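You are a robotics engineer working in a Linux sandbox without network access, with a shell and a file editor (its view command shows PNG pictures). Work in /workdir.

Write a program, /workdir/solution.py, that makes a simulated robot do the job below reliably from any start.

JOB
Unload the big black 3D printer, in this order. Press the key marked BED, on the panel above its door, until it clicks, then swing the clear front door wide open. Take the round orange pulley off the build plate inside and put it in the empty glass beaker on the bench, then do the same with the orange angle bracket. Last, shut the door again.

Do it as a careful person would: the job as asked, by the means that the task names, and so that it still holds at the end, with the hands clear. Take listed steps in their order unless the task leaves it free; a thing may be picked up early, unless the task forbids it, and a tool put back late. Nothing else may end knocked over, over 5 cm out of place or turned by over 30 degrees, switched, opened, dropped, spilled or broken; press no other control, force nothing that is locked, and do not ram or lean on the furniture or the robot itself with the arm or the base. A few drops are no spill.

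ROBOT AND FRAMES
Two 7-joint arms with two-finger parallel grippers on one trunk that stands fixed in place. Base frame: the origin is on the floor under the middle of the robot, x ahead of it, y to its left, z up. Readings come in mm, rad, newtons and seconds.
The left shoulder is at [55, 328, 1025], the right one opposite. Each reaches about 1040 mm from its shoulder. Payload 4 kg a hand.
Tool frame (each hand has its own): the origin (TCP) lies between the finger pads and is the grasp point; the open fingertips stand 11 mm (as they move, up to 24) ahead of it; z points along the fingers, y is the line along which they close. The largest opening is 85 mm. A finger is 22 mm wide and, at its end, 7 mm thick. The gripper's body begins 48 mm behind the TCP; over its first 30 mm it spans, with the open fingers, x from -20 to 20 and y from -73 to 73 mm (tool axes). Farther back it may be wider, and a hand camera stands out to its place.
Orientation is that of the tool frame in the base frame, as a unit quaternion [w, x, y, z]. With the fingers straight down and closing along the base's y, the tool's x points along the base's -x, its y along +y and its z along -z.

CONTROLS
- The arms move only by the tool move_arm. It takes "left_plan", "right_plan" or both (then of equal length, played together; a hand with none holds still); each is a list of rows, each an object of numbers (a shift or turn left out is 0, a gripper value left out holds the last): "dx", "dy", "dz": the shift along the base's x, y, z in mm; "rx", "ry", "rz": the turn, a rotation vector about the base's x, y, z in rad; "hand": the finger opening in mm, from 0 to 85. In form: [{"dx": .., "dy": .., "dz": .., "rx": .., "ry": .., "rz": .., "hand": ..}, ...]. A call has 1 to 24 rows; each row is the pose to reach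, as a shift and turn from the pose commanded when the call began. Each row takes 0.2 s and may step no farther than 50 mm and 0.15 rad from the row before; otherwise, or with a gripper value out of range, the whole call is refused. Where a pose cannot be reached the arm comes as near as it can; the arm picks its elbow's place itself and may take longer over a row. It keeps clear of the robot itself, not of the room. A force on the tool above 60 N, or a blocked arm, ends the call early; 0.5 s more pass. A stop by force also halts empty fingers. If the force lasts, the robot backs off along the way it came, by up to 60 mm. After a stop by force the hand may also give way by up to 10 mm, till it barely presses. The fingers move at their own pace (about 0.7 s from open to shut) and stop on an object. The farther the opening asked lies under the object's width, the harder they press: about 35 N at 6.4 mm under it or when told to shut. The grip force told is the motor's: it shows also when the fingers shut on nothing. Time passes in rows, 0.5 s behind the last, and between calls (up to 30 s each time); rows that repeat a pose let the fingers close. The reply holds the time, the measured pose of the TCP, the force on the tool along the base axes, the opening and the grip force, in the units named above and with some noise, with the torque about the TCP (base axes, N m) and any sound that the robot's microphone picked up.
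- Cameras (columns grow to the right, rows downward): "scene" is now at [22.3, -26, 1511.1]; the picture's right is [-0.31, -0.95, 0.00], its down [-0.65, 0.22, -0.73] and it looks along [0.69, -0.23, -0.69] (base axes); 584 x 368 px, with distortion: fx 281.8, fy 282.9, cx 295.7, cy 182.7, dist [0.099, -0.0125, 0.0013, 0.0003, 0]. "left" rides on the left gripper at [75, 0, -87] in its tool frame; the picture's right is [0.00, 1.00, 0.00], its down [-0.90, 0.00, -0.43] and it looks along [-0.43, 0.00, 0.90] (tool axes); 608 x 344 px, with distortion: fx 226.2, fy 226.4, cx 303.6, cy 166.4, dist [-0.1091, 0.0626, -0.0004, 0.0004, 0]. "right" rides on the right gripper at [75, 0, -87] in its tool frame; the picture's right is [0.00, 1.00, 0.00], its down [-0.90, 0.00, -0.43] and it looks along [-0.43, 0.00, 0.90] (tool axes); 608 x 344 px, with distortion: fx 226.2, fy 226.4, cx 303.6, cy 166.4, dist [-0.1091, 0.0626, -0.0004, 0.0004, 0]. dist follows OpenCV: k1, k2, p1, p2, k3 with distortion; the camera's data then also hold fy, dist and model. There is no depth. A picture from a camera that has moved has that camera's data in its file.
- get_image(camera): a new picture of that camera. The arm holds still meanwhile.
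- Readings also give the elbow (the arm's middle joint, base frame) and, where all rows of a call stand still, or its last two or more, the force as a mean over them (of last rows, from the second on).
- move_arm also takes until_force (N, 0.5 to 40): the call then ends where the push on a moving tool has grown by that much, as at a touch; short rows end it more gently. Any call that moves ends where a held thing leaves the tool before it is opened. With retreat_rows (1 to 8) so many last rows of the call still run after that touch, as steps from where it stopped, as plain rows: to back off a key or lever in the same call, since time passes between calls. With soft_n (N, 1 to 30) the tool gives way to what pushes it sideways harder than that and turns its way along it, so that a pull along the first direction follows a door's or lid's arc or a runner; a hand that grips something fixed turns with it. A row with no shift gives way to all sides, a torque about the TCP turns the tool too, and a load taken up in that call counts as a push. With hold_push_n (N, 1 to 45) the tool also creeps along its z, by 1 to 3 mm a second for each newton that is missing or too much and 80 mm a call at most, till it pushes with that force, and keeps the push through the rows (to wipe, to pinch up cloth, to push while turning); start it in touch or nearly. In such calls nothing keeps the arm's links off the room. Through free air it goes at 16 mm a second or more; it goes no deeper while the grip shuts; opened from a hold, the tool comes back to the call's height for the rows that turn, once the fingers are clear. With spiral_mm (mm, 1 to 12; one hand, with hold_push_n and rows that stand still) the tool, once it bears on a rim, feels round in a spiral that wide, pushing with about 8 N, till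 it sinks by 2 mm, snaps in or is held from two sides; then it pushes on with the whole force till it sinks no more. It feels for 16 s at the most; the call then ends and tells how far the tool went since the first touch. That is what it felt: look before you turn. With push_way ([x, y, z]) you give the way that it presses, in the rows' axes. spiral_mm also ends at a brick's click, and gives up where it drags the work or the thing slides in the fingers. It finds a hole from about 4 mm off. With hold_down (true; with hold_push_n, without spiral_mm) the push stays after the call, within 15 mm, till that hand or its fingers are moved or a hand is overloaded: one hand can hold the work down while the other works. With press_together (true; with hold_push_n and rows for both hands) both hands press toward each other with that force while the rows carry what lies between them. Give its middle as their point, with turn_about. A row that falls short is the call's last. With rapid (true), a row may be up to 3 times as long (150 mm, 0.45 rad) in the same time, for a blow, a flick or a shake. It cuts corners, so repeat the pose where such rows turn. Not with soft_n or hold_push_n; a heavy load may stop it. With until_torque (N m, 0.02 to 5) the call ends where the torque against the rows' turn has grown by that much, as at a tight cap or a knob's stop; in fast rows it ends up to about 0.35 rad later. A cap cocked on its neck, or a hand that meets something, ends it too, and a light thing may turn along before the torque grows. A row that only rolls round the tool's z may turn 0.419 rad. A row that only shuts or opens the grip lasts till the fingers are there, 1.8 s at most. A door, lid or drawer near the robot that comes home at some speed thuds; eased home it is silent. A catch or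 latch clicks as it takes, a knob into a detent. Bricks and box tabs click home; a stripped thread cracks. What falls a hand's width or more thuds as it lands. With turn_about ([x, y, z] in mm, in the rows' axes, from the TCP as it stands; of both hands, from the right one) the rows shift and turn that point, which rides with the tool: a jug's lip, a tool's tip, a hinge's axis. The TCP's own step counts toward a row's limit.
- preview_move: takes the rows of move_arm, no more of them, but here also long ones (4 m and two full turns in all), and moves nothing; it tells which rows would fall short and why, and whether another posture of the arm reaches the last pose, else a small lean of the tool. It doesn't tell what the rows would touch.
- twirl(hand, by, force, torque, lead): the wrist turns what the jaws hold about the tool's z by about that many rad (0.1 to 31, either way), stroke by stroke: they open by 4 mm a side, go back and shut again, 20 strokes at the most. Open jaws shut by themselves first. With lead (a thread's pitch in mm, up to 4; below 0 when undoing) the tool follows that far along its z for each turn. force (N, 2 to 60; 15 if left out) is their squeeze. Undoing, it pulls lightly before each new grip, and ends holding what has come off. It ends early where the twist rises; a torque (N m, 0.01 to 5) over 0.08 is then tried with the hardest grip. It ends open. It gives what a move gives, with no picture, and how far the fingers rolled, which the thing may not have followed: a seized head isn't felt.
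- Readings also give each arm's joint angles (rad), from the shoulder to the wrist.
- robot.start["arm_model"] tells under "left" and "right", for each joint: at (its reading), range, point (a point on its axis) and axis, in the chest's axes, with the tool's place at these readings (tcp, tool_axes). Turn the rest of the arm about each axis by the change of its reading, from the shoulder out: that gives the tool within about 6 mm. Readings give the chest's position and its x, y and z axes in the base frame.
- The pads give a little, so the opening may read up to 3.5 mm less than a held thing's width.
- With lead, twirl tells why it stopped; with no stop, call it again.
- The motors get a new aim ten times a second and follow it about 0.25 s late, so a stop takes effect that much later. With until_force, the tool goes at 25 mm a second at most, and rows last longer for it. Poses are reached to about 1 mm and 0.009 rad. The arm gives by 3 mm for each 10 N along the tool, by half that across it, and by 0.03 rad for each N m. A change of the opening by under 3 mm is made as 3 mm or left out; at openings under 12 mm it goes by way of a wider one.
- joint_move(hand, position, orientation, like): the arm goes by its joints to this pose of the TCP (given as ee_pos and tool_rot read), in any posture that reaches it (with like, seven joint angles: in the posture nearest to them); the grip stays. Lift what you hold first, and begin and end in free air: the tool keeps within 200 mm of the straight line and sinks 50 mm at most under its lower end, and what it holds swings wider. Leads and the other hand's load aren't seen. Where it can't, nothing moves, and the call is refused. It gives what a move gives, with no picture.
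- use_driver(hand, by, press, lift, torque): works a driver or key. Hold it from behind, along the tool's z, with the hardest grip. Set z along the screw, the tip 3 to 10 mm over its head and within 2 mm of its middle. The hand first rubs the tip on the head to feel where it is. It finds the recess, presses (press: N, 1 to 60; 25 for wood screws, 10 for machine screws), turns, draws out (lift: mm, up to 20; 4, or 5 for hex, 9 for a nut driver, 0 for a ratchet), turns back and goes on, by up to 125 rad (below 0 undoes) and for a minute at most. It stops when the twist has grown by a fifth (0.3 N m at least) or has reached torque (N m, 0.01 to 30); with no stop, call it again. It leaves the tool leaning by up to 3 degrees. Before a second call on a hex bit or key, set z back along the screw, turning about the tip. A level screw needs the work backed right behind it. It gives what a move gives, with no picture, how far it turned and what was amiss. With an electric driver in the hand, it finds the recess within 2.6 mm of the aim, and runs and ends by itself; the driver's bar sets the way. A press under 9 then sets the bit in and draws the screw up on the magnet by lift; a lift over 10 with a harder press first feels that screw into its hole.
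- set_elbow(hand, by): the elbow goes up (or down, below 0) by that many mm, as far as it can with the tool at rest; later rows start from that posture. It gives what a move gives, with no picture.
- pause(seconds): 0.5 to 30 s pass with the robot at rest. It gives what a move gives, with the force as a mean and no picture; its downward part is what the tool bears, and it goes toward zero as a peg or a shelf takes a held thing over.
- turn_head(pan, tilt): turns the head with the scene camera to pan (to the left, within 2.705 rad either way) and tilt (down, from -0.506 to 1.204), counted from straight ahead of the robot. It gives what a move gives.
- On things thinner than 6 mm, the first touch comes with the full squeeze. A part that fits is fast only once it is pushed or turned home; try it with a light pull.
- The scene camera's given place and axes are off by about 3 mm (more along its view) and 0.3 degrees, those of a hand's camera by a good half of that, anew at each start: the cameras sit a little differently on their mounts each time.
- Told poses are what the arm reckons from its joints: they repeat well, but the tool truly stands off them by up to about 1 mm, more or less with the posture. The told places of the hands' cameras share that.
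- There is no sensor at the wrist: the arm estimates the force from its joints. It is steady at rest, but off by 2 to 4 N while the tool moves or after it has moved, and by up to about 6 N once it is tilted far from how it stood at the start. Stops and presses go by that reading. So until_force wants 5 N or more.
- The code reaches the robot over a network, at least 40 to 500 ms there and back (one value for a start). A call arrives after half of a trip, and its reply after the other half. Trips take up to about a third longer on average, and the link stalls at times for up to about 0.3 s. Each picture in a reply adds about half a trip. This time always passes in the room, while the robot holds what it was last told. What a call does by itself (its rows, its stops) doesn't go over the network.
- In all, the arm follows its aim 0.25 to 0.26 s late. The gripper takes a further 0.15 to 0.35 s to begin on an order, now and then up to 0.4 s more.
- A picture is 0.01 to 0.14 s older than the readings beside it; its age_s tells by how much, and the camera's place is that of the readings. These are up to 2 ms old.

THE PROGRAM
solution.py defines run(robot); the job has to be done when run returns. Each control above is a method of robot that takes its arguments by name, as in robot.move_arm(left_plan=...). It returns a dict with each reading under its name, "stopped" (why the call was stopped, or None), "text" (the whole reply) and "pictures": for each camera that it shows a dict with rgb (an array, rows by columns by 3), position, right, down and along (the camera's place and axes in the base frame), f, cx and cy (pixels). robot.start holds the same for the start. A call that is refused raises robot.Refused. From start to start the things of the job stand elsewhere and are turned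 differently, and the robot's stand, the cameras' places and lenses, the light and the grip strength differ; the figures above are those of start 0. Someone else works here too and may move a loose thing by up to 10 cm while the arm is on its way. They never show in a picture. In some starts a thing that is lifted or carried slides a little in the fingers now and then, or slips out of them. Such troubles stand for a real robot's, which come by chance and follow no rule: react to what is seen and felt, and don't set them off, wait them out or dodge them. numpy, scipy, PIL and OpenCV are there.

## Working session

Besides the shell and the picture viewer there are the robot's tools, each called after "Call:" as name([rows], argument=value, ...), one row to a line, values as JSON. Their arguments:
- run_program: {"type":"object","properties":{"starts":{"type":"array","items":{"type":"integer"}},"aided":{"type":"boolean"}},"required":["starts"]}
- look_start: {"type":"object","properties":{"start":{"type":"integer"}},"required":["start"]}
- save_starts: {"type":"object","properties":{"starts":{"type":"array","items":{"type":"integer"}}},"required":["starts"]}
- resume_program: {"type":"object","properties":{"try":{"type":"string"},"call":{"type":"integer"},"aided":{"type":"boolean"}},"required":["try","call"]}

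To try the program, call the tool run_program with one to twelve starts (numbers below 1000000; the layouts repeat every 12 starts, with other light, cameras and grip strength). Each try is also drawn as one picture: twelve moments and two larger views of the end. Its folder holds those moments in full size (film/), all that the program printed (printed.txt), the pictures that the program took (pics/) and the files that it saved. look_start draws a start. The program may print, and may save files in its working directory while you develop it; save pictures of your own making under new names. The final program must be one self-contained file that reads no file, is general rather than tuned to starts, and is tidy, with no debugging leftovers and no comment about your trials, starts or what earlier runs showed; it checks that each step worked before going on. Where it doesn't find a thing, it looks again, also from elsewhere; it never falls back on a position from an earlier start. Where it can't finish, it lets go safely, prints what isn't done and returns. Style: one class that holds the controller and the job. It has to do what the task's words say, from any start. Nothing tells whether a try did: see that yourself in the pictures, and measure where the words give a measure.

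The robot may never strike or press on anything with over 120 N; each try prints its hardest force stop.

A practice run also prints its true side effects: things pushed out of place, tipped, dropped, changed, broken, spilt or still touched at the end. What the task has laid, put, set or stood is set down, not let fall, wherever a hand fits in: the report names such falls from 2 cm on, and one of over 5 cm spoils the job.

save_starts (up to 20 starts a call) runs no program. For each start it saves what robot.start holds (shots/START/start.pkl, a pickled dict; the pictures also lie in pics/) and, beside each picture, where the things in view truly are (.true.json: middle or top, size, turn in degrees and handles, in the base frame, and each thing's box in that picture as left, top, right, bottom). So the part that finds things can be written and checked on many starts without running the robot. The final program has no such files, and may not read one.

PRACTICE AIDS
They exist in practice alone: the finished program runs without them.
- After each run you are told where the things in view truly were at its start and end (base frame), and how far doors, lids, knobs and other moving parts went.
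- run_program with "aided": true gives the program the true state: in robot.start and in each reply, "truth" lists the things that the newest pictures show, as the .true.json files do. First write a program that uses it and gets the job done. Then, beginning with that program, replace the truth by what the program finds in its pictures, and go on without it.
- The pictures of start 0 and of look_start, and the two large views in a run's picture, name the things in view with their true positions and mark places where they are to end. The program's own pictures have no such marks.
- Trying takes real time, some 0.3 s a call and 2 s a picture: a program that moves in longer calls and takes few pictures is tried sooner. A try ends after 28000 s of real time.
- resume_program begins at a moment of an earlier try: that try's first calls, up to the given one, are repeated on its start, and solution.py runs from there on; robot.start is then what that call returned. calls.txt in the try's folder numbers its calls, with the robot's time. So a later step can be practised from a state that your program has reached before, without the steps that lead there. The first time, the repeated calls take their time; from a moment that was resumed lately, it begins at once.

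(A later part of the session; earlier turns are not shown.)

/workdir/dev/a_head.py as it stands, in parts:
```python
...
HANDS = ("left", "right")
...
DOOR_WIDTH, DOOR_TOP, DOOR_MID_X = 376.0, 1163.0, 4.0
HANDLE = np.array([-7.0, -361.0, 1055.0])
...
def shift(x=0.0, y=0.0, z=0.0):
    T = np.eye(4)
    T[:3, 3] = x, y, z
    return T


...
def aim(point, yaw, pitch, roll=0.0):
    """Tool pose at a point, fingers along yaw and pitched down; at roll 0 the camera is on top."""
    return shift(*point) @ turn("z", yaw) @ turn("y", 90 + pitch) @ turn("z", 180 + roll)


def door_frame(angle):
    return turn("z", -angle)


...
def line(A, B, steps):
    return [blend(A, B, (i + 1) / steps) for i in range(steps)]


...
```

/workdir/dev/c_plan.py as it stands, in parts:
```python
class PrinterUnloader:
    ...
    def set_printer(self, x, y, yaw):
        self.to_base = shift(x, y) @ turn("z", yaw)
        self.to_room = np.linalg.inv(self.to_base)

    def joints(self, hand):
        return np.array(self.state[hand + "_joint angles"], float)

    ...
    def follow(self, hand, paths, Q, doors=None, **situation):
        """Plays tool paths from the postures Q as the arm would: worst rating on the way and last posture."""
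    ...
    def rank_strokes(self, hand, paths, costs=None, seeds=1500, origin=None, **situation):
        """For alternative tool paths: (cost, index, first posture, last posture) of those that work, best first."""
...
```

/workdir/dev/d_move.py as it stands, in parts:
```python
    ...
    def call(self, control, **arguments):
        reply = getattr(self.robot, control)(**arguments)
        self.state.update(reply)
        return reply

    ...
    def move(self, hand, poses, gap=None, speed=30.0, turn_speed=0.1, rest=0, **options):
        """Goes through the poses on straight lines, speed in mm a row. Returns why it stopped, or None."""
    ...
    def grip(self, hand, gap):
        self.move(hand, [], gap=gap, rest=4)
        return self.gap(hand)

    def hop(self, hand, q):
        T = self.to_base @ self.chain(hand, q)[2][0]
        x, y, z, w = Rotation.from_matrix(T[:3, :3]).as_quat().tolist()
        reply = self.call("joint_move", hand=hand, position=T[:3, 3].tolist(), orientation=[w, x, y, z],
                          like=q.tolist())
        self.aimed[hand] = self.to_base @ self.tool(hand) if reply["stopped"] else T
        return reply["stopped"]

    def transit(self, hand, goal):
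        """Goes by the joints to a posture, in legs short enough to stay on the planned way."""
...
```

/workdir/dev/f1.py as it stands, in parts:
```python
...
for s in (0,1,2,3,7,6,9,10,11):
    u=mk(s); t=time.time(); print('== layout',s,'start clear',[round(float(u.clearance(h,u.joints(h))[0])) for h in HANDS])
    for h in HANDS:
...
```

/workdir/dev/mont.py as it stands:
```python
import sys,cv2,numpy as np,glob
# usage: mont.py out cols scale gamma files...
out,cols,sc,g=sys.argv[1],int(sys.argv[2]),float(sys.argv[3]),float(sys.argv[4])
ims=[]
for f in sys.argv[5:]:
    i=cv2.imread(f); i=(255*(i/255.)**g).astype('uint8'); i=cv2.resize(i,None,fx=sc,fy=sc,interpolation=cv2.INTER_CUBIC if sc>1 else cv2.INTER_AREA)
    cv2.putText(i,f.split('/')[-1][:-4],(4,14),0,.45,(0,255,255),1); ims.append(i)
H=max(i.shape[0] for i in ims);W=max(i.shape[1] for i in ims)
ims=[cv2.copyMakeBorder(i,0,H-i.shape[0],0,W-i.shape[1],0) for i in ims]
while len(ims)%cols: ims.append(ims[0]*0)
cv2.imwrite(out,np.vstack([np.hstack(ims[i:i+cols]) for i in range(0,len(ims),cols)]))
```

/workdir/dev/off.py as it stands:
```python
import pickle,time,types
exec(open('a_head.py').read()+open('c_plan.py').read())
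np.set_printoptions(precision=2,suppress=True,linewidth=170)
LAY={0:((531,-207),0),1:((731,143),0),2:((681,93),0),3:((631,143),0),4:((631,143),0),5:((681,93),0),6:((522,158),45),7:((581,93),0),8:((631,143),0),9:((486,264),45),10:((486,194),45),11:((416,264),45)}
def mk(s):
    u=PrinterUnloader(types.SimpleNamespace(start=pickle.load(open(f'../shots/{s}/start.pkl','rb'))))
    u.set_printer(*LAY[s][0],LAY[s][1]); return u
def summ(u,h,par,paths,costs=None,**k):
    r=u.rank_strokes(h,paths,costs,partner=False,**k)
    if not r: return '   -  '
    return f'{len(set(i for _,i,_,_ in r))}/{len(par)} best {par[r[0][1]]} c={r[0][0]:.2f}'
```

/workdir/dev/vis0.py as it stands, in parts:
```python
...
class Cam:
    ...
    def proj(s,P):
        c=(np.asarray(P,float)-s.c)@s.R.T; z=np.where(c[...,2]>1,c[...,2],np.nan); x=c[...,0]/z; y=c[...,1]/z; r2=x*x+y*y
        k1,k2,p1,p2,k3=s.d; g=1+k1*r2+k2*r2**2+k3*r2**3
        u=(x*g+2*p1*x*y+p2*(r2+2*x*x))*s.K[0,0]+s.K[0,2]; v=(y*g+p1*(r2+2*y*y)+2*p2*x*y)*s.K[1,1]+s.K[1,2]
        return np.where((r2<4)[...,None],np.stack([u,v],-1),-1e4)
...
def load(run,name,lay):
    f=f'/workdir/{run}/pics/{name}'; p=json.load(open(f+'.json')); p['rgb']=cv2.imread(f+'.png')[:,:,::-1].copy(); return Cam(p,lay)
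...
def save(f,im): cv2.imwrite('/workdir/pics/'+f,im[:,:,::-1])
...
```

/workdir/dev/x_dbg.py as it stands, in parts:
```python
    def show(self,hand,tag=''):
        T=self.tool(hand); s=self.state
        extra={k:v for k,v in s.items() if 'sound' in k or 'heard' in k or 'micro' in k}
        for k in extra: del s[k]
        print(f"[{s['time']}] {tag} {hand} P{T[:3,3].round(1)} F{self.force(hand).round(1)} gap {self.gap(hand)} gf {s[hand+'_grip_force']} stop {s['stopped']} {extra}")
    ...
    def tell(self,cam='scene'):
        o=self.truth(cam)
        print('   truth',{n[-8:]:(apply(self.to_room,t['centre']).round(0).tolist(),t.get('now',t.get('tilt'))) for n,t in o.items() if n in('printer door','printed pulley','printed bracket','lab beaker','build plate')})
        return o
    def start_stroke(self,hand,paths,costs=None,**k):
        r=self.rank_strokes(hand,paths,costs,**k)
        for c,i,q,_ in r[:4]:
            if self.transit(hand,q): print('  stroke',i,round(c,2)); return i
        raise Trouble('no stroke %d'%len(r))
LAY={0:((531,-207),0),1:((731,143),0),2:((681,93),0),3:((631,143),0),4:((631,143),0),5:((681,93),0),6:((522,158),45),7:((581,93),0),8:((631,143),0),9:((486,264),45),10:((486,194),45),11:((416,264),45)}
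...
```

View /workdir/pics/m.png

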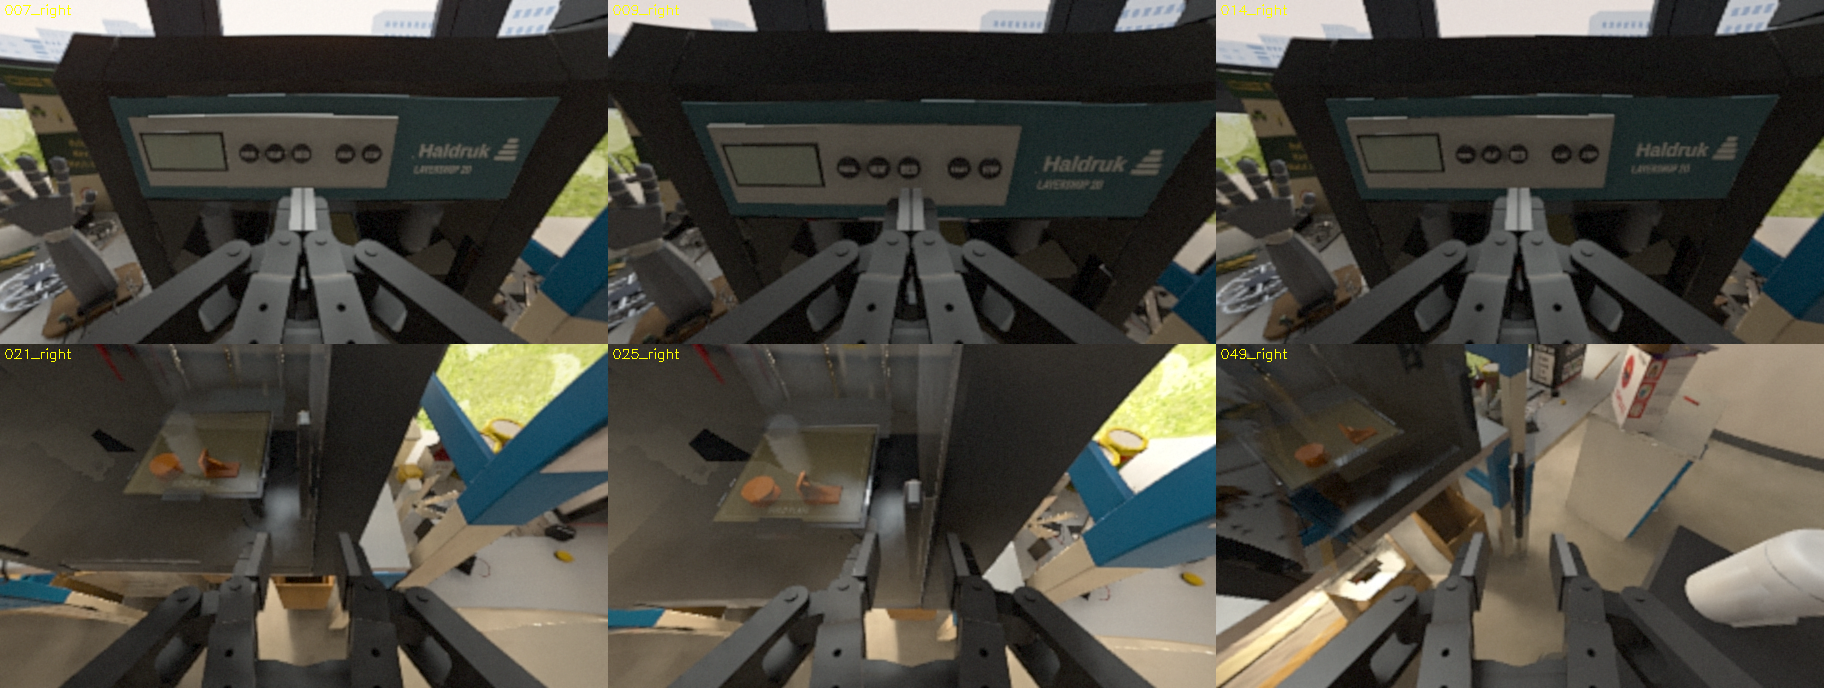

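```bash
cd /workdir/dev; cat > y_door.py <<'E'
    def door_holds(self, by_edge):
        """Ways to hold the door, as tool poses on the shut door."""
        holds = []
        for pitch, roll in itertools.product((0, 15, 30, 40), (0, 180)):
            lead = 24 * np.cos(np.radians(pitch)) + 11 * np.sin(np.radians(pitch))
            holds.append(("handle", aim((-2 - lead, HANDLE[1], HANDLE[2] + pitch / 3), 0, pitch, roll)))
        if by_edge:
            for (radius, pitch), roll in itertools.product(
                    [(360, 35), (360, 55)] + list(itertools.product((345, 290, 230), (55, 72, 90, 110))), (0, 180)):
                holds.append(("edge", aim((DOOR_MID_X, -radius, DOOR_TOP - 2), 90, pitch, roll)))
        return holds

    def door_path(self, hold, begin, end):
        angles = np.linspace(begin, end, int(abs(end - begin) / 6) + 2).tolist()
        back = [hold @ shift(z=-d) for d in (70, 35)]
        return ([door_frame(begin) @ T for T in back] + [door_frame(a) @ hold for a in angles]
                + [door_frame(end) @ T for T in back[::-1]]), [begin] * 2 + angles + [end] * 2

    def rank_door(self, hand, begin, end):
        holds = self.door_holds(min(begin, end) > 20)
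        paths = [self.door_path(hold, begin, end)[0] for _, hold in holds]
        r = self.rank_strokes(hand, paths, doors=self.door_path(holds[0][1], begin, end)[1], gap=24, touching=True, partner=False, seeds=2500)
        return [(c, holds[i], q) for c, i, q, _ in r]

E
cat > f2.py <<'E'
import pickle,time,types
exec(open('off.py').read().replace("open('c_plan.py').read()","open('c_plan.py').read()+open('y_door.py').read()"))
for s in (0,1,2,3,7,6,9,10,11):
    u=mk(s); t=time.time(); print('== layout',s)
    for h in HANDS:
        o=[]
        for b,e in((0,25),(0,40),(0,55),(0,70),(0,90),(0,110),(25,110),(40,110),(55,110),(70,110)):
            r=u.rank_door(h,b,e); o.append(f'{b}-{e}: '+(f'{r[0][1][0][0]}{r[0][0]:.2f}' if r else '  -  '))
        print(' ',h[0],' '.join(o))
        o=[]
        for d in (95,110):
            u.door=d
            par=list(itertools.product((-30,-15,0,15,30),(25,35,45),(0,)))
            for y in(-143,-233):
                o+=[summ(u,h,par,[[shift(x=-dx,z=dz)@aim((130,y,935),*p) for dx,dz in((200,25),(150,25),(100,25),(50,25),(0,25),(0,0))] for p in par],[(45-p[1])*.01 for p in par],gap=65,touching=True)]
            par=list(itertools.product((-30,0,30),(90,80,70,60),(0,90,180,270)))
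            o+=[summ(u,h,par,[[shift(x=-dx,z=dz)@aim((110,150,900),*p) for dx,dz in((80,60),(40,60),(0,60),(0,30),(0,0))] for p in par],[(90-p[1])*.1 for p in par],gap=44,touching=True)]
        print('    ',' | '.join(x.replace('best ','').replace(' ','') for x in o))
E
python3 f2.py
```

```text
== layout 0
  l 0-25:   -   0-40:   -   0-55:   -   0-70:   -   0-90:   -   0-110:   -   25-110:   -   40-110: h0.73 55-110: h0.64 70-110: h0.62
     - | - | 8/48(0,80,0)c=2.31 | - | - | 8/48(-30,80,180)c=2.05
  r 0-25:   -   0-40:   -   0-55:   -   0-70:   -   0-90:   -   0-110:   -   25-110: e1.53 40-110: e1.10 55-110: e1.02 70-110: e0.99
     - | 2/15(30,35,0)c=1.18 | 6/48(-30,80,0)c=2.31 | - | 2/15(30,35,0)c=1.18 | 8/48(-30,80,0)c=2.20
== layout 1
  l 0-25: h0.46 0-40: h0.51 0-55: h0.88 0-70: h0.87 0-90: h0.87 0-110: h1.18 25-110: h1.09 40-110: h1.00 55-110: e0.92 70-110: h0.79
     7/15(15,35,0)c=0.35 | 7/15(0,35,0)c=0.40 | 4/48(0,70,0)c=3.29 | 7/15(15,35,0)c=0.35 | 7/15(0,35,0)c=0.43 | 4/48(0,70,0)c=3.30
  r 0-25: h0.39 0-40: h0.39 0-55: h0.56 0-70:   -   0-90:   -   0-110:   -   25-110:   -   40-110:   -   55-110:   -   70-110:   -  
     8/15(0,35,0)c=0.50 | 10/15(0,35,0)c=0.51 | - | 8/15(0,35,0)c=0.50 | 10/15(0,35,0)c=0.52 | -
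== layout 2
  l 0-25: h0.39 0-40: h0.42 0-55: h1.02 0-70: h1.32 0-90: h1.31 0-110: h1.50 25-110: h1.10 40-110: h0.93 55-110: h0.66 70-110: h0.65
     6/15(15,35,0)c=0.77 | 7/15(-15,35,0)c=0.53 | 8/48(0,80,180)c=2.14 | 7/15(-15,35,0)c=0.53 | 7/15(-15,35,0)c=0.50 | 8/48(0,80,180)c=2.14
  r 0-25: h0.43 0-40: h0.44 0-55: h0.77 0-70:   -   0-90:   -   0-110:   -   25-110:   -   40-110:   -   55-110:   -   70-110:   -  
     8/15(15,35,0)c=0.47 | 10/15(0,35,0)c=0.48 | - | 8/15(15,35,0)c=0.47 | 10/15(0,35,0)c=0.48 | -
== layout 3
  l 0-25: h0.46 0-40: h0.66 0-55: h0.72 0-70: h1.11 0-90: h1.12 0-110: h1.11 25-110: h1.12 40-110: h1.14 55-110: e1.03 70-110: e0.78
     8/15(30,35,0)c=0.62 | 9/15(-15,35,0)c=0.56 | 8/48(0,80,180)c=2.13 | 8/15(15,35,0)c=0.43 | 9/15(15,35,0)c=0.33 | 8/48(-30,80,180)c=2.21
  r 0-25: h0.40 0-40: h0.42 0-55: h1.06 0-70:   -   0-90:   -   0-110:   -   25-110:   -   40-110:   -   55-110:   -   70-110:   -  
     8/15(0,35,0)c=0.54 | 10/15(-15,35,0)c=0.50 | - | 8/15(0,35,0)c=0.48 | 10/15(-15,35,0)c=0.50 | -
== layout 7
  l 0-25: h0.49 0-40: h0.53 0-55: h0.78 0-70: h1.19 0-90:   -   0-110:   -   25-110:   -   40-110:   -   55-110: e1.40 70-110: e0.78
     3/15(0,35,0)c=0.80 | 2/15(-15,35,0)c=0.98 | 8/48(-30,80,180)c=2.07 | 8/15(30,35,0)c=0.66 | 8/15(15,35,0)c=0.70 | 8/48(-30,80,180)c=2.27
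  r 0-25: h0.59 0-40: h0.63 0-55: h1.07 0-70:   -   0-90:   -   0-110:   -   25-110:   -   40-110:   -   55-110:   -   70-110:   -  
     7/15(0,35,0)c=0.57 | 5/15(-15,35,0)c=0.73 | - | 7/15(-15,35,0)c=0.52 | 5/15(-15,35,0)c=0.73 | -
== layout 6
  l 0-25:   -   0-40:   -   0-55:   -   0-70:   -   0-90:   -   0-110:   -   25-110:   -   40-110:   -   55-110:   -   70-110:   -  
     - | - | 8/48(0,80,180)c=2.12 | 1/15(0,35,0)c=1.85 | - | 8/48(-30,80,180)c=2.06
  r 0-25: h0.60 0-40: h0.70 0-55: h0.78 0-70: h0.78 0-90:   -   0-110:   -   25-110:   -   40-110:   -   55-110: e0.79 70-110: e0.80
     8/15(15,35,0)c=0.53 | 10/15(15,35,0)c=0.50 | 2/48(0,60,0)c=4.02 | 8/15(15,35,0)c=0.49 | 10/15(15,35,0)c=0.48 | -
== layout 9
  l 0-25: h0.61 0-40: h0.80 0-55:   -   0-70:   -   0-90:   -   0-110:   -   25-110:   -   40-110: e1.33 55-110: e1.23 70-110: e1.43
     4/15(15,35,0)c=0.70 | 5/15(-15,35,0)c=0.60 | 8/48(0,80,180)c=2.09 | 5/15(-15,35,0)c=0.66 | 4/15(-15,35,0)c=0.62 | 8/48(-30,80,180)c=2.03
  r 0-25: h0.42 0-40: h0.77 0-55: h0.69 0-70: h1.00 0-90:   -   0-110:   -   25-110:   -   40-110:   -   55-110: e1.05 70-110: e0.99
     8/15(0,35,0)c=0.48 | 10/15(-15,35,0)c=0.46 | - | 8/15(-15,35,0)c=0.44 | 10/15(-15,35,0)c=0.46 | -
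== layout 10
  l 0-25:   -   0-40:   -   0-55:   -   0-70:   -   0-90:   -   0-110:   -   25-110:   -   40-110: e1.29 55-110: e1.23 70-110: e0.98
     2/15(0,35,0)c=1.39 | 1/15(-15,35,0)c=1.55 | 8/48(0,80,0)c=2.18 | 5/15(-15,35,0)c=0.72 | 4/15(-30,35,0)c=0.58 | 8/48(0,80,0)c=2.27
  r 0-25: h0.37 0-40: h0.52 0-55: h0.80 0-70:   -   0-90:   -   0-110:   -   25-110:   -   40-110: e1.34 55-110: e1.03 70-110: e0.96
     8/15(0,35,0)c=0.50 | 10/15(-15,35,0)c=0.48 | 1/48(0,60,180)c=4.40 | 8/15(-15,35,0)c=0.48 | 10/15(-15,35,0)c=0.48 | -
== layout 11
  l 0-25: h0.44 0-40: h0.51 0-55:   -   0-70:   -   0-90:   -   0-110:   -   25-110: e0.77 40-110: e0.77 55-110: e0.76 70-110: e0.77
     5/15(15,35,0)c=0.30 | 5/15(0,35,0)c=0.32 | 6/48(0,80,0)c=2.23 | 5/15(-15,35,0)c=0.44 | 4/15(-15,35,0)c=0.33 | 6/48(0,80,0)c=2.23
  r 0-25: h0.38 0-40: h0.76 0-55:   -   0-70:   -   0-90:   -   0-110:   -   25-110:   -   40-110:   -   55-110:   -   70-110:   -  
     8/15(0,35,0)c=0.48 | 10/15(-15,35,0)c=0.46 | - | 8/15(0,35,0)c=0.47 | 10/15(-15,35,0)c=0.46 | -
```

```bash
cd /workdir/dev; sed -i 's/for pitch, roll in itertools.product((0, 15, 30, 40), (0, 180)):/for pitch, roll in list(itertools.product((0, 15, 30, 40), (0, 180))) + [(50, 180), (60, 180)]:/' y_door.py
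cat > e5.py <<'E'
def run(robot):
    u=PrinterUnloader(robot); u.set_printer(*LAY[3][0],LAY[3][1])
    def park(h):
        s=1 if h=='left' else -1
        P=[[u.to_room@aim((60+r*np.cos(a),s*(330+r*np.sin(a)),1200),y,80)] for a in(1.6,2.) for r in(330,) for y in(-90,0,90,180)]
        u.start_stroke(h,P); u.show(h,'parked')
    def swing(h,b,e):
        r=u.rank_door(h,b,e); c,(kind,hold),q=r[0]; print(kind,c); u.grip(h,36); assert u.transit(h,q)
        P,A=u.door_path(hold,b,e); print('refollow',u.follow(h,np.array([P]),u.joints(h),doors=A,gap=24,touching=True)[0])
        u.move(h,P[:3],speed=15); u.show(h,'at'); u.grip(h,0 if kind=='handle' else 14); u.show(h,'grip')
        print(u.move(h,P[3:-2],speed=15,turn_speed=.05)); u.show(h,'swung'); u.door=e
        u.grip(h,0); u.show(h,'pinch'); u.call('get_image',camera=h)
        u.grip(h,36); u.move(h,P[-2:]); u.tell()
    park('left'); swing('right',0,50); park('right'); swing('left',50,110)
    h='left'; u.grip(h,65)
    par=list(itertools.product((-15,0,15),(35,),(0,)))
    P=[[shift(x=-dx,z=dz)@aim((139,-143,926),*p)@shift(z=-17) for dx,dz in((200,40),(150,40),(100,40),(50,40),(0,40),(0,0))] for p in par]
    i=u.start_stroke(h,P,gap=65,touching=True); u.call('get_image',camera=h)
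    u.move(h,P[i][:3]); u.call('get_image',camera=h);u.move(h,P[i][3:4]); u.call('get_image',camera=h)
    u.move(h,P[i][4:],speed=10); u.show(h,'at pulley'); u.call('get_image',camera=h); u.grip(h,0); u.show(h,'grip')
    u.move(h,P[i][::-1],speed=15); u.show(h,'out'); u.tell(h); u.load[h]=(0,0,17,25)
    par=list(itertools.product((-30,0,30),(80,),(0,180)))
    P=[[shift(x=-dx,z=dz)@aim((121,157,910),*p)@shift(z=-17) for dx,dz in((80,40),(40,40),(0,40),(0,20),(0,0))] for p in par]
    i=u.start_stroke(h,P,gap=44,touching=True); u.call('get_image',camera=h)
    u.move(h,P[i][:3]); u.call('get_image',camera=h); u.move(h,P[i][3:],speed=5,until_force=6); u.show(h,'in'); u.tell(h)
    u.grip(h,50); u.show(h,'released'); u.move(h,P[i][2:3],speed=10); u.tell(h); u.load[h]=None
    u.move(h,P[i][:1]); u.tell(h)
    T=u.to_base@aim((-100,-470,1000),0,20)
    for p in((-100,-400,1000),(-40,-400,1000),(-25,-400,1000),(-16,-400,1000),(30,-400,1000)):
        T=u.to_base@aim(p,0,20); x,y,z,w=Rotation.from_matrix(T[:3,:3]).as_quat().tolist()
        try: u.call('joint_move',hand='right',position=T[:3,3].tolist(),orientation=[w,x,y,z]); u.show('right',p)
        except robot.Refused as e: print(p,e)
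E
cat a_head.py c_plan.py d_move.py y_door.py x_dbg.py e5.py > ../solution.py
```

```text
(no output)
```

Call:
run_program(starts=[3], aided=true)

```text
start 3: the program crashed; ended at 108 s after 46 calls; force stops 0; side effects: old pulley is still touched; picture: runs/006_start3/film.png
truly, at the start (base frame, mm): printer bed key middle [629.0, -17.0, 1213.0], slid to -0.0 (shut 0.0, open 2.0); printer door middle [635.0, -45.0, 1013.0], turned to 0.0 degrees (shut 0.0, open 115.0); printed pulley middle [770.0, 0.0, 924.0], turned -90.0 degrees; lab beaker middle [752.0, 300.0, 857.0], turned -171.0 degrees; printed bracket middle [770.0, -90.0, 931.0], turned -90.0 degrees; laminated sign middle [647.0, -560.0, 1144.0], turned -90.0 degrees; printer stop key middle [629.0, -79.0, 1213.0], slid to -0.0 (shut 0.0, open 2.0); printer start key middle [629.0, -55.0, 1213.0], slid to -0.0 (shut 0.0, open 2.0); card linkage middle [673.0, -529.0, 1271.0], turned -90.0 degrees; printer model key middle [629.0, 29.0, 1213.0], slid to -0.0 (shut 0.0, open 2.0); printer heat key middle [629.0, 6.0, 1213.0], slid to -0.0 (shut 0.0, open 2.0); display hand lead middle [670.0, 340.0, 805.0]
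truly, at the end (base frame, mm): printer bed key middle [629.0, -17.0, 1213.0], slid to -0.0 (shut 0.0, open 2.0); printer door middle [453.0, 204.0, 1013.0], turned to 110.1 degrees (shut 0.0, open 115.0); printed pulley middle [570.0, 0.0, 964.0], turned -90.0 degrees; printed bracket middle [770.0, -90.0, 931.0], turned -90.0 degrees; printer heat key middle [629.0, 6.0, 1213.0], slid to -0.0 (shut 0.0, open 2.0); printer model key middle [629.0, 29.0, 1213.0], slid to -0.0 (shut 0.0, open 2.0); printer start key middle [629.0, -55.0, 1213.0], slid to -0.0 (shut 0.0, open 2.0); printer stop key middle [629.0, -79.0, 1213.0], slid to -0.0 (shut 0.0, open 2.0); build plate middle [819.0, -44.0, 918.0], turned -90.0 degrees; bed carriage middle [905.0, -46.0, 897.0], slid to -0.0 (shut 0.0, open 267.0); three-d printer middle [899.0, -48.0, 1060.0], turned -90.0 degrees; display hand lead middle [670.0, 340.0, 805.0]
truly, parts that move: printer bed key slides from 0 (shut) to 2 (open) mm: -0 at the start, -0 to -0 on the way, -0 at the end; printer door turns from 0 (shut) to 115 (open) degrees: 0 at the start, 0 to 110.1 on the way, 110.1 at the end; printer stop key slides from 0 (shut) to 2 (open) mm: -0 at the start, -0 to -0 on the way, -0 at the end; printer start key slides from 0 (shut) to 2 (open) mm: -0 at the start, -0 to -0 on the way, -0 at the end; printer model key slides from 0 (shut) to 2 (open) mm: -0 at the start, -0 to -0 on the way, -0 at the end; printer heat key slides from 0 (shut) to 2 (open) mm: -0 at the start, -0 to -0 on the way, -0 at the end; print head slides from -120 (shut) to 120 (open) mm: 120 at the start, 120 to 120 on the way, 120 at the end; printer lid turns from 0 (shut) to 100 (open) degrees: -0 at the start, -0 to -0 on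 the way, -0 at the end
ker': ([121.0, 157.0, 857.0], 0), ' bracket': ([139.0, -233.0, 931.0], 0)}
   hop right [1.31 0.19 0.14 1.26 0.55 1.7  1.07] err 0.005 39.3 None
   hop right [ 0.64 -0.09  0.59  1.37  0.47  1.69  0.32] err 0.013 42.6 None
   hop right [-0.03 -0.36  1.05  1.48  0.4   1.68 -0.43] err 0.037 45.7 None
  stroke 0 0.29
[45.7] parked right P[-580.8 -802.7 1200.1] F[2.  1.2 2.1] gap 35.7 gf 0.2 stop None {}
handle 1.0187767920808029
   hop left [-1.6  -0.15 -0.49  1.51 -0.17  1.46 -0.62] err 0.054 51.4 None
   hop left [-1.33 -0.23 -0.75  1.58 -0.32  1.34 -1.3 ] err 0.007 54.4 None
   hop left [-1.07 -0.31 -1.02  1.64 -0.46  1.21 -1.98] err 0.007 57.4 None
   hop left [-0.8  -0.39 -1.28  1.71 -0.61  1.08 -2.66] err 0.026 60.3 None
refollow [0.39]
[62.6] at left P[-291.4 -213.5 1075. ] F[-1.6  0.1  0.2] gap 36.5 gf 0.0 stop None {}
[64.9] grip left P[-291.8 -213.8 1074.7] F[-2.6 -0.5  0.7] gap 8.0 gf 40.8 stop None {}
None
[73.3] swung left P[-331.   145.8 1074.7] F[-0.6 -0.4 -0.9] gap 8.0 gf 40.7 stop None {}
[75.0] pinch left P[-331.1  145.5 1074.7] F[-0.7 -0.3 -0.8] gap 8.0 gf 40.7 stop None {}
   truth {'ter door': ([-178.0, 61.0, 1013.0], 110.1), 'd pulley': ([139.0, -143.0, 924.0], 0), 'b beaker': ([121.0, 157.0, 857.0], 0), ' bracket': ([139.0, -233.0, 931.0], 0)}
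   hop left [-0.01  0.03 -0.3   1.44  0.2   1.32 -1.05] err 0.083 85.4 None
   hop left [ 0.48  0.   -0.52  1.23  0.77  0.83 -1.28] err 0.167 88.2 None
   hop left [ 0.95  0.62 -0.08  1.71  1.29  1.   -2.14] err 0.013 91.8 None
  stroke 2 0.36
[99.3] at pulley left P[ 126.1 -146.7  936.4] F[1.  0.2 0.3] gap 65.7 gf 0.1 stop None {}
[102.1] grip left P[ 125.2 -146.8  936.3] F[1.1 0.2 0.1] gap 42.6 gf 39.7 stop None {}
[107.0] out left P[ -75.1 -146.2  975.9] F[-1.2 -1.   0.9] gap 42.6 gf 40.2 stop None {}
   truth {'ter door': ([-178.0, 61.0, 1013.0], 110.1), 'd pulley': ([-61.0, -143.0, 964.0], 0), 'b beaker': ([121.0, 157.0, 857.0], 0), ' bracket': ([139.0, -233.0, 931.0], 0), 'ld plate': ([188.0, -187.0, 918.0], 0)}
Traceback (most recent call last):
  File "solution.py", line 487, in run
    i=u.start_stroke(h,P,gap=44,touching=True); u.call('get_image',camera=h)
  File "solution.py", line 461, in start_stroke
    raise Trouble('no stroke %d'%len(r))
<run_path>.Trouble: no stroke 0
```

```bash
cd /workdir/dev; cat > e6.py <<'E'
def run(robot):
    robot.start.setdefault('arm_model',ARM_MODEL)
    u=PrinterUnloader(robot); u.set_printer(*LAY[3][0],LAY[3][1]); u.door=110; h='left'; u.load[h]=(0,0,17,25)
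    par=list(itertools.product((-60,-30,0,30),(80,70),(0,180,45,135,225,315)))
    P=[[shift(x=-dx,z=dz)@aim((121,157,910),*p)@shift(z=-17) for dx,dz in((80,30),(40,30),(0,30),(0,15),(0,0))] for p in par]
    i=u.start_stroke(h,P,gap=44,touching=True); print(par[i]); u.call('get_image',camera=h)
    u.move(h,P[i][:3]); u.call('get_image',camera=h); u.move(h,P[i][3:],speed=5,until_force=6); u.show(h,'in'); u.tell(h)
    u.grip(h,50); u.show(h,'released'); u.move(h,P[i][2:3],speed=10); u.tell(h); u.load[h]=None
    u.move(h,P[i][:1]); u.tell(h)
    h='right'
    r=u.rank_strokes(h,[[aim((-100,-400,1000),0,20)]]); q=r[0][2]; u.transit(h,q)
    for k in range(3): u.hop(h,q); print(u.joints(h)-q,u.state['time'])
    for c,_,q2,_ in r[1:40:8]:
        if np.abs(q2-u.joints(h)).max()<1.2:
            print('want',q2-u.joints(h))
            for k in range(2): u.hop(h,q2); print(u.joints(h)-q2,u.state['time'])
    for p in((-40,-400,1000),(-28,-400,1000),(-22,-400,1000),(10,-400,1000)):
        T=u.to_base@aim(p,0,20); x,y,z,w=Rotation.from_matrix(T[:3,:3]).as_quat().tolist()
        try: u.call('joint_move',hand='right',position=T[:3,3].tolist(),orientation=[w,x,y,z]); u.show('right',p)
        except robot.Refused as e: print(p,e)
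E
python3 -c "
import pickle
print('ARM_MODEL=',pickle.load(open('../shots/3/start.pkl','rb'))['arm_model'])" > am.py
cat a_head.py c_plan.py d_move.py y_door.py x_dbg.py am.py e6.py > ../solution.py; tail -3 ../runs/006_start3/calls.txt
```

```text
44 102.1 s move_arm
45 107.0 s move_arm
46 107.4 s get_image
```

Call:
resume_program(try="006_start3", call=45, aided=true)

```text
start 3: the program crashed; ended at 132 s after 14 calls; force stops 0; side effects: none; picture: runs/007_start3/film.png
truly, at the start (base frame, mm): printer bed key middle [629.0, -17.0, 1213.0], slid to -0.0 (shut 0.0, open 2.0); printer door middle [635.0, -45.0, 1013.0], turned to 0.0 degrees (shut 0.0, open 115.0); printed pulley middle [770.0, 0.0, 924.0], turned -90.0 degrees; lab beaker middle [752.0, 300.0, 857.0], turned -171.0 degrees; printed bracket middle [770.0, -90.0, 931.0], turned -90.0 degrees; laminated sign middle [647.0, -560.0, 1144.0], turned -90.0 degrees; printer stop key middle [629.0, -79.0, 1213.0], slid to -0.0 (shut 0.0, open 2.0); printer start key middle [629.0, -55.0, 1213.0], slid to -0.0 (shut 0.0, open 2.0); card linkage middle [673.0, -529.0, 1271.0], turned -90.0 degrees; printer model key middle [629.0, 29.0, 1213.0], slid to -0.0 (shut 0.0, open 2.0); printer heat key middle [629.0, 6.0, 1213.0], slid to -0.0 (shut 0.0, open 2.0); display hand lead middle [670.0, 340.0, 805.0]
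truly, at the end (base frame, mm): printer bed key middle [629.0, -17.0, 1213.0], slid to -0.0 (shut 0.0, open 2.0); printer door middle [453.0, 204.0, 1013.0], turned to 110.1 degrees (shut 0.0, open 115.0); lab beaker middle [748.0, 297.0, 857.0], turned -172.0 degrees; printed bracket middle [770.0, -90.0, 931.0], turned -90.0 degrees; display hand lead middle [670.0, 340.0, 805.0]; display hand middle [763.0, 432.0, 983.0], turned -90.0 degrees; display hand light button middle [768.0, 372.0, 827.0], slid to -0.0 (shut 0.0, open 2.0); small usb plug middle [704.0, 431.0, 832.0], turned -90.0 degrees; tied lead hank middle [855.0, 335.0, 824.0], turned -30.0 degrees; black usb cable middle [647.0, 415.0, 679.0]; light string reel middle [792.0, 572.0, 831.0], turned -90.0 degrees; tied lead hank middle [957.0, 425.0, 824.0], turned -90.0 degrees; printer model key middle [629.0, 29.0, 1213.0], slid to -0.0 (shut 0.0, open 2.0); build plate middle [819.0, -44.0, 918.0], turned -90.0 degrees; dial pouch middle [720.0, 660.0, 822.0], turned -52.0 degrees; printer heat key middle [629.0, 6.0, 1213.0], slid to -0.0 (shut 0.0, open 2.0)
truly, parts that move: printer bed key slides from 0 (shut) to 2 (open) mm: -0 at the start, -0 to -0 on the way, -0 at the end; printer door turns from 0 (shut) to 115 (open) degrees: 0 at the start, 0 to 110.1 on the way, 110.1 at the end; printer stop key slides from 0 (shut) to 2 (open) mm: -0 at the start, -0 to -0 on the way, -0 at the end; printer start key slides from 0 (shut) to 2 (open) mm: -0 at the start, -0 to -0 on the way, -0 at the end; printer model key slides from 0 (shut) to 2 (open) mm: -0 at the start, -0 to -0 on the way, -0 at the end; printer heat key slides from 0 (shut) to 2 (open) mm: -0 at the start, -0 to -0 on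 the way, -0 at the end; print head slides from -120 (shut) to 120 (open) mm: 120 at the start, 120 to 120 on the way, 120 at the end; printer lid turns from 0 (shut) to 100 (open) degrees: -0 at the start, -0 to -0 on the way, -0 at the end
   hop left [ 0.5  -0.05 -0.07  1.83  0.53  0.25 -2.07] err 0.143 112.4 None
   hop left [ 0.31 -0.17  0.04  2.    0.33  0.21 -2.1 ] err 0.038 115.0 None
   hop left [ 0.13  0.3   0.12  1.8   0.19  0.58 -2.28] err 0.008 118.0 None
   hop left [-0.07  0.56 -0.21  1.47  0.2   0.78 -2.56] err 0.016 120.0 None
  stroke 34 0.6
(0, 70, 225)
[125.2] in left P[115.1 156.8 926. ] F[-0.8 -0.4  0.7] gap 42.6 gf 40.1 stop None {}
   truth {'ter door': ([-178.0, 61.0, 1013.0], 110.1), 'd pulley': ([122.0, 156.0, 910.0], 63), 'b beaker': ([120.0, 157.0, 858.0], 0), ' bracket': ([139.0, -233.0, 931.0], 0), 'ld plate': ([188.0, -187.0, 918.0], 0)}
[128.0] released left P[114.9 156.8 926. ] F[-0.8 -0.3  0.3] gap 50.2 gf 0.0 stop None {}
   truth {'ter door': ([-178.0, 61.0, 1013.0], 110.1), 'd pulley': ([112.0, 157.0, 824.0], 0), 'b beaker': ([117.0, 154.0, 857.0], 0), ' bracket': ([139.0, -233.0, 931.0], 0), 'ld plate': ([188.0, -187.0, 918.0], 0)}
   truth {'ter door': ([-178.0, 61.0, 1013.0], 110.1), 'd pulley': ([112.0, 157.0, 824.0], 0), 'b beaker': ([117.0, 154.0, 857.0], 0), ' bracket': ([139.0, -233.0, 931.0], 0), 'ld plate': ([188.0, -187.0, 918.0], 0)}
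Traceback (most recent call last):
  File "solution.py", line 475, in run
    r=u.rank_strokes(h,[[aim((-100,-400,1000),0,20)]]); q=r[0][2]; u.transit(h,q)
                                                          ~^^^
IndexError: list index out of range
```

```bash
cd /workdir/dev; cat > e6.py <<'E'
def run(robot):
    robot.start.setdefault('arm_model',ARM_MODEL)
    u=PrinterUnloader(robot); u.set_printer(*LAY[3][0],LAY[3][1]); u.door=110; h='left'
    u.grip(h,85)
    for p in (aim((40,-233,960),0,0),aim((60,-215,960),-20,25),aim((100,-233,975),0,35),aim((60,-255,960),25,20)):
        u.move(h,[shift(x=-100)@p,p]); u.call('get_image',camera=h); u.show(h)
    u.move(h,[aim((-80,-200,1000),0,30)]); u.start_stroke(h,[[aim((-200,-50,1300),0,40)]])
    h='right'
    r=u.rank_strokes(h,[[aim((-100,-400,1100),0,30)]],seeds=600); q=r[0][2]; u.transit(h,q)
    for k in range(3): u.hop(h,q); print(u.joints(h)-q,u.state['time'])
    n=0
    for c,_,q2,_ in r[1:]:
        if .25<np.abs(q2-u.joints(h)).max()<1.0 and n<4:
            n+=1; print('want',q2-u.joints(h))
            for k in range(2): u.hop(h,q2); print(u.joints(h)-q2,u.state['time'])
    for p in((-40,-400,1100),(-28,-400,1100),(-20,-400,1100),(10,-400,1100)):
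        T=u.to_base@aim(p,0,30); x,y,z,w=Rotation.from_matrix(T[:3,:3]).as_quat().tolist()
        try: u.call('joint_move',hand='right',position=T[:3,3].tolist(),orientation=[w,x,y,z]); u.show('right',p)
        except robot.Refused as e: print(p,e)
E
cat a_head.py c_plan.py d_move.py y_door.py x_dbg.py am.py e6.py > ../solution.py; sed -n 30,40p ../runs/006_start3/calls.txt
```

```text
30 77.8 s move_arm
31 79.5 s move_arm
32 79.8 s get_image
33 82.1 s move_arm
34 85.4 s joint_move
35 88.2 s joint_move
36 91.8 s joint_move
37 92.1 s get_image
38 94.2 s move_arm
39 94.6 s get_image
40 96.0 s move_arm
```

Call:
resume_program(try="006_start3", call=37)

```text
start 3: the program ran to its end; ended at 151 s after 30 calls; force stops 1, the hardest at 72 N; side effects: printer is still touched; picture: runs/008_start3/film.png
truly, at the start (base frame, mm): printer bed key middle [629.0, -17.0, 1213.0], slid to -0.0 (shut 0.0, open 2.0); printer door middle [635.0, -45.0, 1013.0], turned to 0.0 degrees (shut 0.0, open 115.0); printed pulley middle [770.0, 0.0, 924.0], turned -90.0 degrees; lab beaker middle [752.0, 300.0, 857.0], turned -171.0 degrees; printed bracket middle [770.0, -90.0, 931.0], turned -90.0 degrees; laminated sign middle [647.0, -560.0, 1144.0], turned -90.0 degrees; printer stop key middle [629.0, -79.0, 1213.0], slid to -0.0 (shut 0.0, open 2.0); printer start key middle [629.0, -55.0, 1213.0], slid to -0.0 (shut 0.0, open 2.0); card linkage middle [673.0, -529.0, 1271.0], turned -90.0 degrees; printer model key middle [629.0, 29.0, 1213.0], slid to -0.0 (shut 0.0, open 2.0); printer heat key middle [629.0, 6.0, 1213.0], slid to -0.0 (shut 0.0, open 2.0); display hand lead middle [670.0, 340.0, 805.0]
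truly, at the end (base frame, mm): printer bed key middle [629.0, -17.0, 1213.0], slid to -0.0 (shut 0.0, open 2.0); printer door middle [453.0, 204.0, 1013.0], turned to 110.1 degrees (shut 0.0, open 115.0); printed pulley middle [770.0, 0.0, 924.0], turned -90.0 degrees; lab beaker middle [752.0, 300.0, 857.0], turned -171.0 degrees; printed bracket middle [770.0, -90.0, 931.0], turned -90.0 degrees; printer stop key middle [629.0, -79.0, 1213.0], slid to -0.0 (shut 0.0, open 2.0); printer start key middle [629.0, -55.0, 1213.0], slid to -0.0 (shut 0.0, open 2.0); printer heat key middle [629.0, 6.0, 1213.0], slid to -0.0 (shut 0.0, open 2.0); laminated sign middle [647.0, -560.0, 1144.0], turned -90.0 degrees; card linkage middle [673.0, -529.0, 1271.0], turned -90.0 degrees; build plate middle [819.0, -44.0, 918.0], turned -90.0 degrees; three-d printer middle [900.0, -48.0, 1060.0], turned -90.0 degrees; felt crab automaton middle [791.0, -482.0, 1363.0], turned -90.0 degrees; print head middle [953.0, -164.0, 1233.0], slid to 120.0 (shut -120.0, open 120.0); bed carriage middle [905.0, -46.0, 897.0], slid to -0.0 (shut 0.0, open 267.0); printer gantry middle [954.0, -42.0, 1241.0], slid to 120.0 (shut -80.0, open 120.0)
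truly, parts that move: printer bed key slides from 0 (shut) to 2 (open) mm: -0 at the start, -0 to -0 on the way, -0 at the end; printer door turns from 0 (shut) to 115 (open) degrees: 0 at the start, 0 to 110.1 on the way, 110.1 at the end; printer stop key slides from 0 (shut) to 2 (open) mm: -0 at the start, -0 to -0 on the way, -0 at the end; printer start key slides from 0 (shut) to 2 (open) mm: -0 at the start, -0 to -0 on the way, -0 at the end; printer model key slides from 0 (shut) to 2 (open) mm: -0 at the start, -0 to -0 on the way, -0 at the end; printer heat key slides from 0 (shut) to 2 (open) mm: -0 at the start, -0 to -0 on the way, -0 at the end; print head slides from -120 (shut) to 120 (open) mm: 120 at the start, 120 to 120 on the way, 120 at the end; printer lid turns from 0 (shut) to 100 (open) degrees: -0 at the start, -0 to -0 on the way, -0 at the end
[97.7]  left P[  40.2 -233.5  960.1] F[-0.3 -0.2  2.6] gap 85.1 gf 0.1 stop None {}
[101.2]  left P[  59.8 -214.8  959.9] F[ 0.3 -1.8  0.3] gap 85.1 gf 0.0 stop None {}
[104.8]  left P[  99.8 -232.9  974.4] F[-1.4 -0.2 -0.5] gap 85.1 gf 0.1 stop None {}
[108.4]  left P[  59.5 -254.4  959.6] F[-0.1  0.2  2.4] gap 85.1 gf 0.0 stop None {}
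   hop left [ 1.11  0.24  0.07  1.65  1.14  1.06 -1.65] err 0.05 114.0 None
   hop left [ 1.12 -0.09  0.06  1.48  0.77  1.31 -1.09] err 0.095 116.8 None
  stroke 0 0.19
   hop right [-0.39 -0.3   0.31  1.75  0.33  1.08 -0.42] err 0.007 119.8 None
   hop right [-0.73 -0.26 -0.43  2.01  0.27  0.5  -0.43] err 0.017 122.8 None
   hop right [-1.06 -0.21 -1.16  2.28  0.22 -0.09 -0.44] err 0.005 125.7 None
[-0. -0. -0. -0. -0.  0. -0.] 126.8
[-0. -0. -0. -0. -0.  0. -0.] 127.8
[-0. -0. -0. -0. -0.  0. -0.] 128.9
want [-0.03 -0.02 -0.01  0.    0.29 -0.01 -0.29]
[ 0.01  0.01  0.   -0.   -0.11  0.01  0.11] 130.8
[ 0.01  0.01  0.   -0.   -0.11  0.01  0.11] 131.9
want [ 0.04  0.02  0.02  0.   -0.36  0.    0.36]
[-0.01 -0.01 -0.01 -0.    0.07  0.   -0.07] 134.2
[-0.01 -0.01 -0.01 -0.    0.07  0.   -0.07] 135.3
want [-0.05 -0.03 -0.02  0.    0.46 -0.02 -0.47]
[ 0.01  0.01  0.   -0.   -0.12  0.01  0.12] 137.7
[ 0.01  0.01  0.   -0.   -0.12  0.01  0.12] 138.8
want [ 0.06  0.03  0.03  0.   -0.5   0.    0.51]
[-0.  0. -0. -0.  0.  0. -0.] 141.6
[-0.   -0.   -0.   -0.    0.01  0.   -0.01] 142.7
[147.1] (-40, -400, 1100) right P[ -39.6 -399.7 1100.5] F[ 1.8 -0.2 -1.2] gap 35.7 gf 0.1 stop None {}
[148.3] (-28, -400, 1100) right P[ -28.3 -400.1 1099.7] F[ 1.1  0.2 -2.9] gap 35.7 gf 0.1 stop None {}
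[149.4] (-20, -400, 1100) right P[ -22.1 -400.1 1100.2] F[-4.8  0.7 -0.9] gap 36.1 gf 1.3 stop None {}
[150.9] (10, -400, 1100) right P[ -22.1 -398.4 1100. ] F[-8.6  1.4  2.3] gap 35.7 gf 0.3 stop stopped (right hand): the force on the tool passed its limit at 72 N (the readings are from after the stop); the commanded pose is now the measured one {}
```

```bash
cd /workdir/dev; ls ../runs/008_start3/pics/*left.png; cat > t5.py <<'E'
exec(open('vis0.py').read())
import glob
fs=sorted(glob.glob('/workdir/runs/008_start3/pics/*left.png'))[-4:]
ims=[];ims2=[]
for f in fs:
    c=load('runs/008_start3',f.split('/')[-1][:-4],LAY[3]); u,v=c.proj([139,-233,928]).astype(int)
    k=6; im=cv2.resize(c.rgb[v-36:v+36,u-38:u+38],None,fx=k,fy=k,interpolation=cv2.INTER_CUBIC); im=(255*(im/255.)**.6).astype('uint8'); ims2.append(im.copy())
    def L(a,b):
        p=((c.proj([a,b])-[u-38,v-36]+.5)*k).astype(int); cv2.line(im,tuple(p[0]),tuple(p[1]),(0,255,255),1)
    for x in(124,154):
        pts=[(x,-208,914),(x,-208,949),(x,-213,949),(x,-213,919),(x,-258,919),(x,-258,914)]
        for a,b in zip(pts,pts[1:]+pts[:1]): L(a,b)
    ims.append(im)
save('m.png',np.vstack([np.hstack(ims2),np.hstack(ims)]))
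E
python3 t5.py; python3 mont.py ../pics/m2.png 3 1 0.7 ../runs/006_start3/pics/0[45]*left.png ../runs/007_start3/pics/*left.png; ls ../runs/006_start3/pics/*left.png ../runs/007_start3/pics/*left.png
```

```text
../runs/008_start3/pics/051_left.png
../runs/008_start3/pics/055_left.png
../runs/008_start3/pics/057_left.png
../runs/008_start3/pics/060_left.png
../runs/008_start3/pics/062_left.png
../runs/006_start3/pics/000_left.png
../runs/006_start3/pics/039_left.png
../runs/006_start3/pics/050_left.png
../runs/006_start3/pics/052_left.png
../runs/006_start3/pics/054_left.png
../runs/006_start3/pics/057_left.png
../runs/006_start3/pics/061_left.png
../runs/007_start3/pics/067_left.png
../runs/007_start3/pics/070_left.png
../runs/007_start3/pics/072_left.png
../runs/007_start3/pics/076_left.png
../runs/007_start3/pics/078_left.png
```

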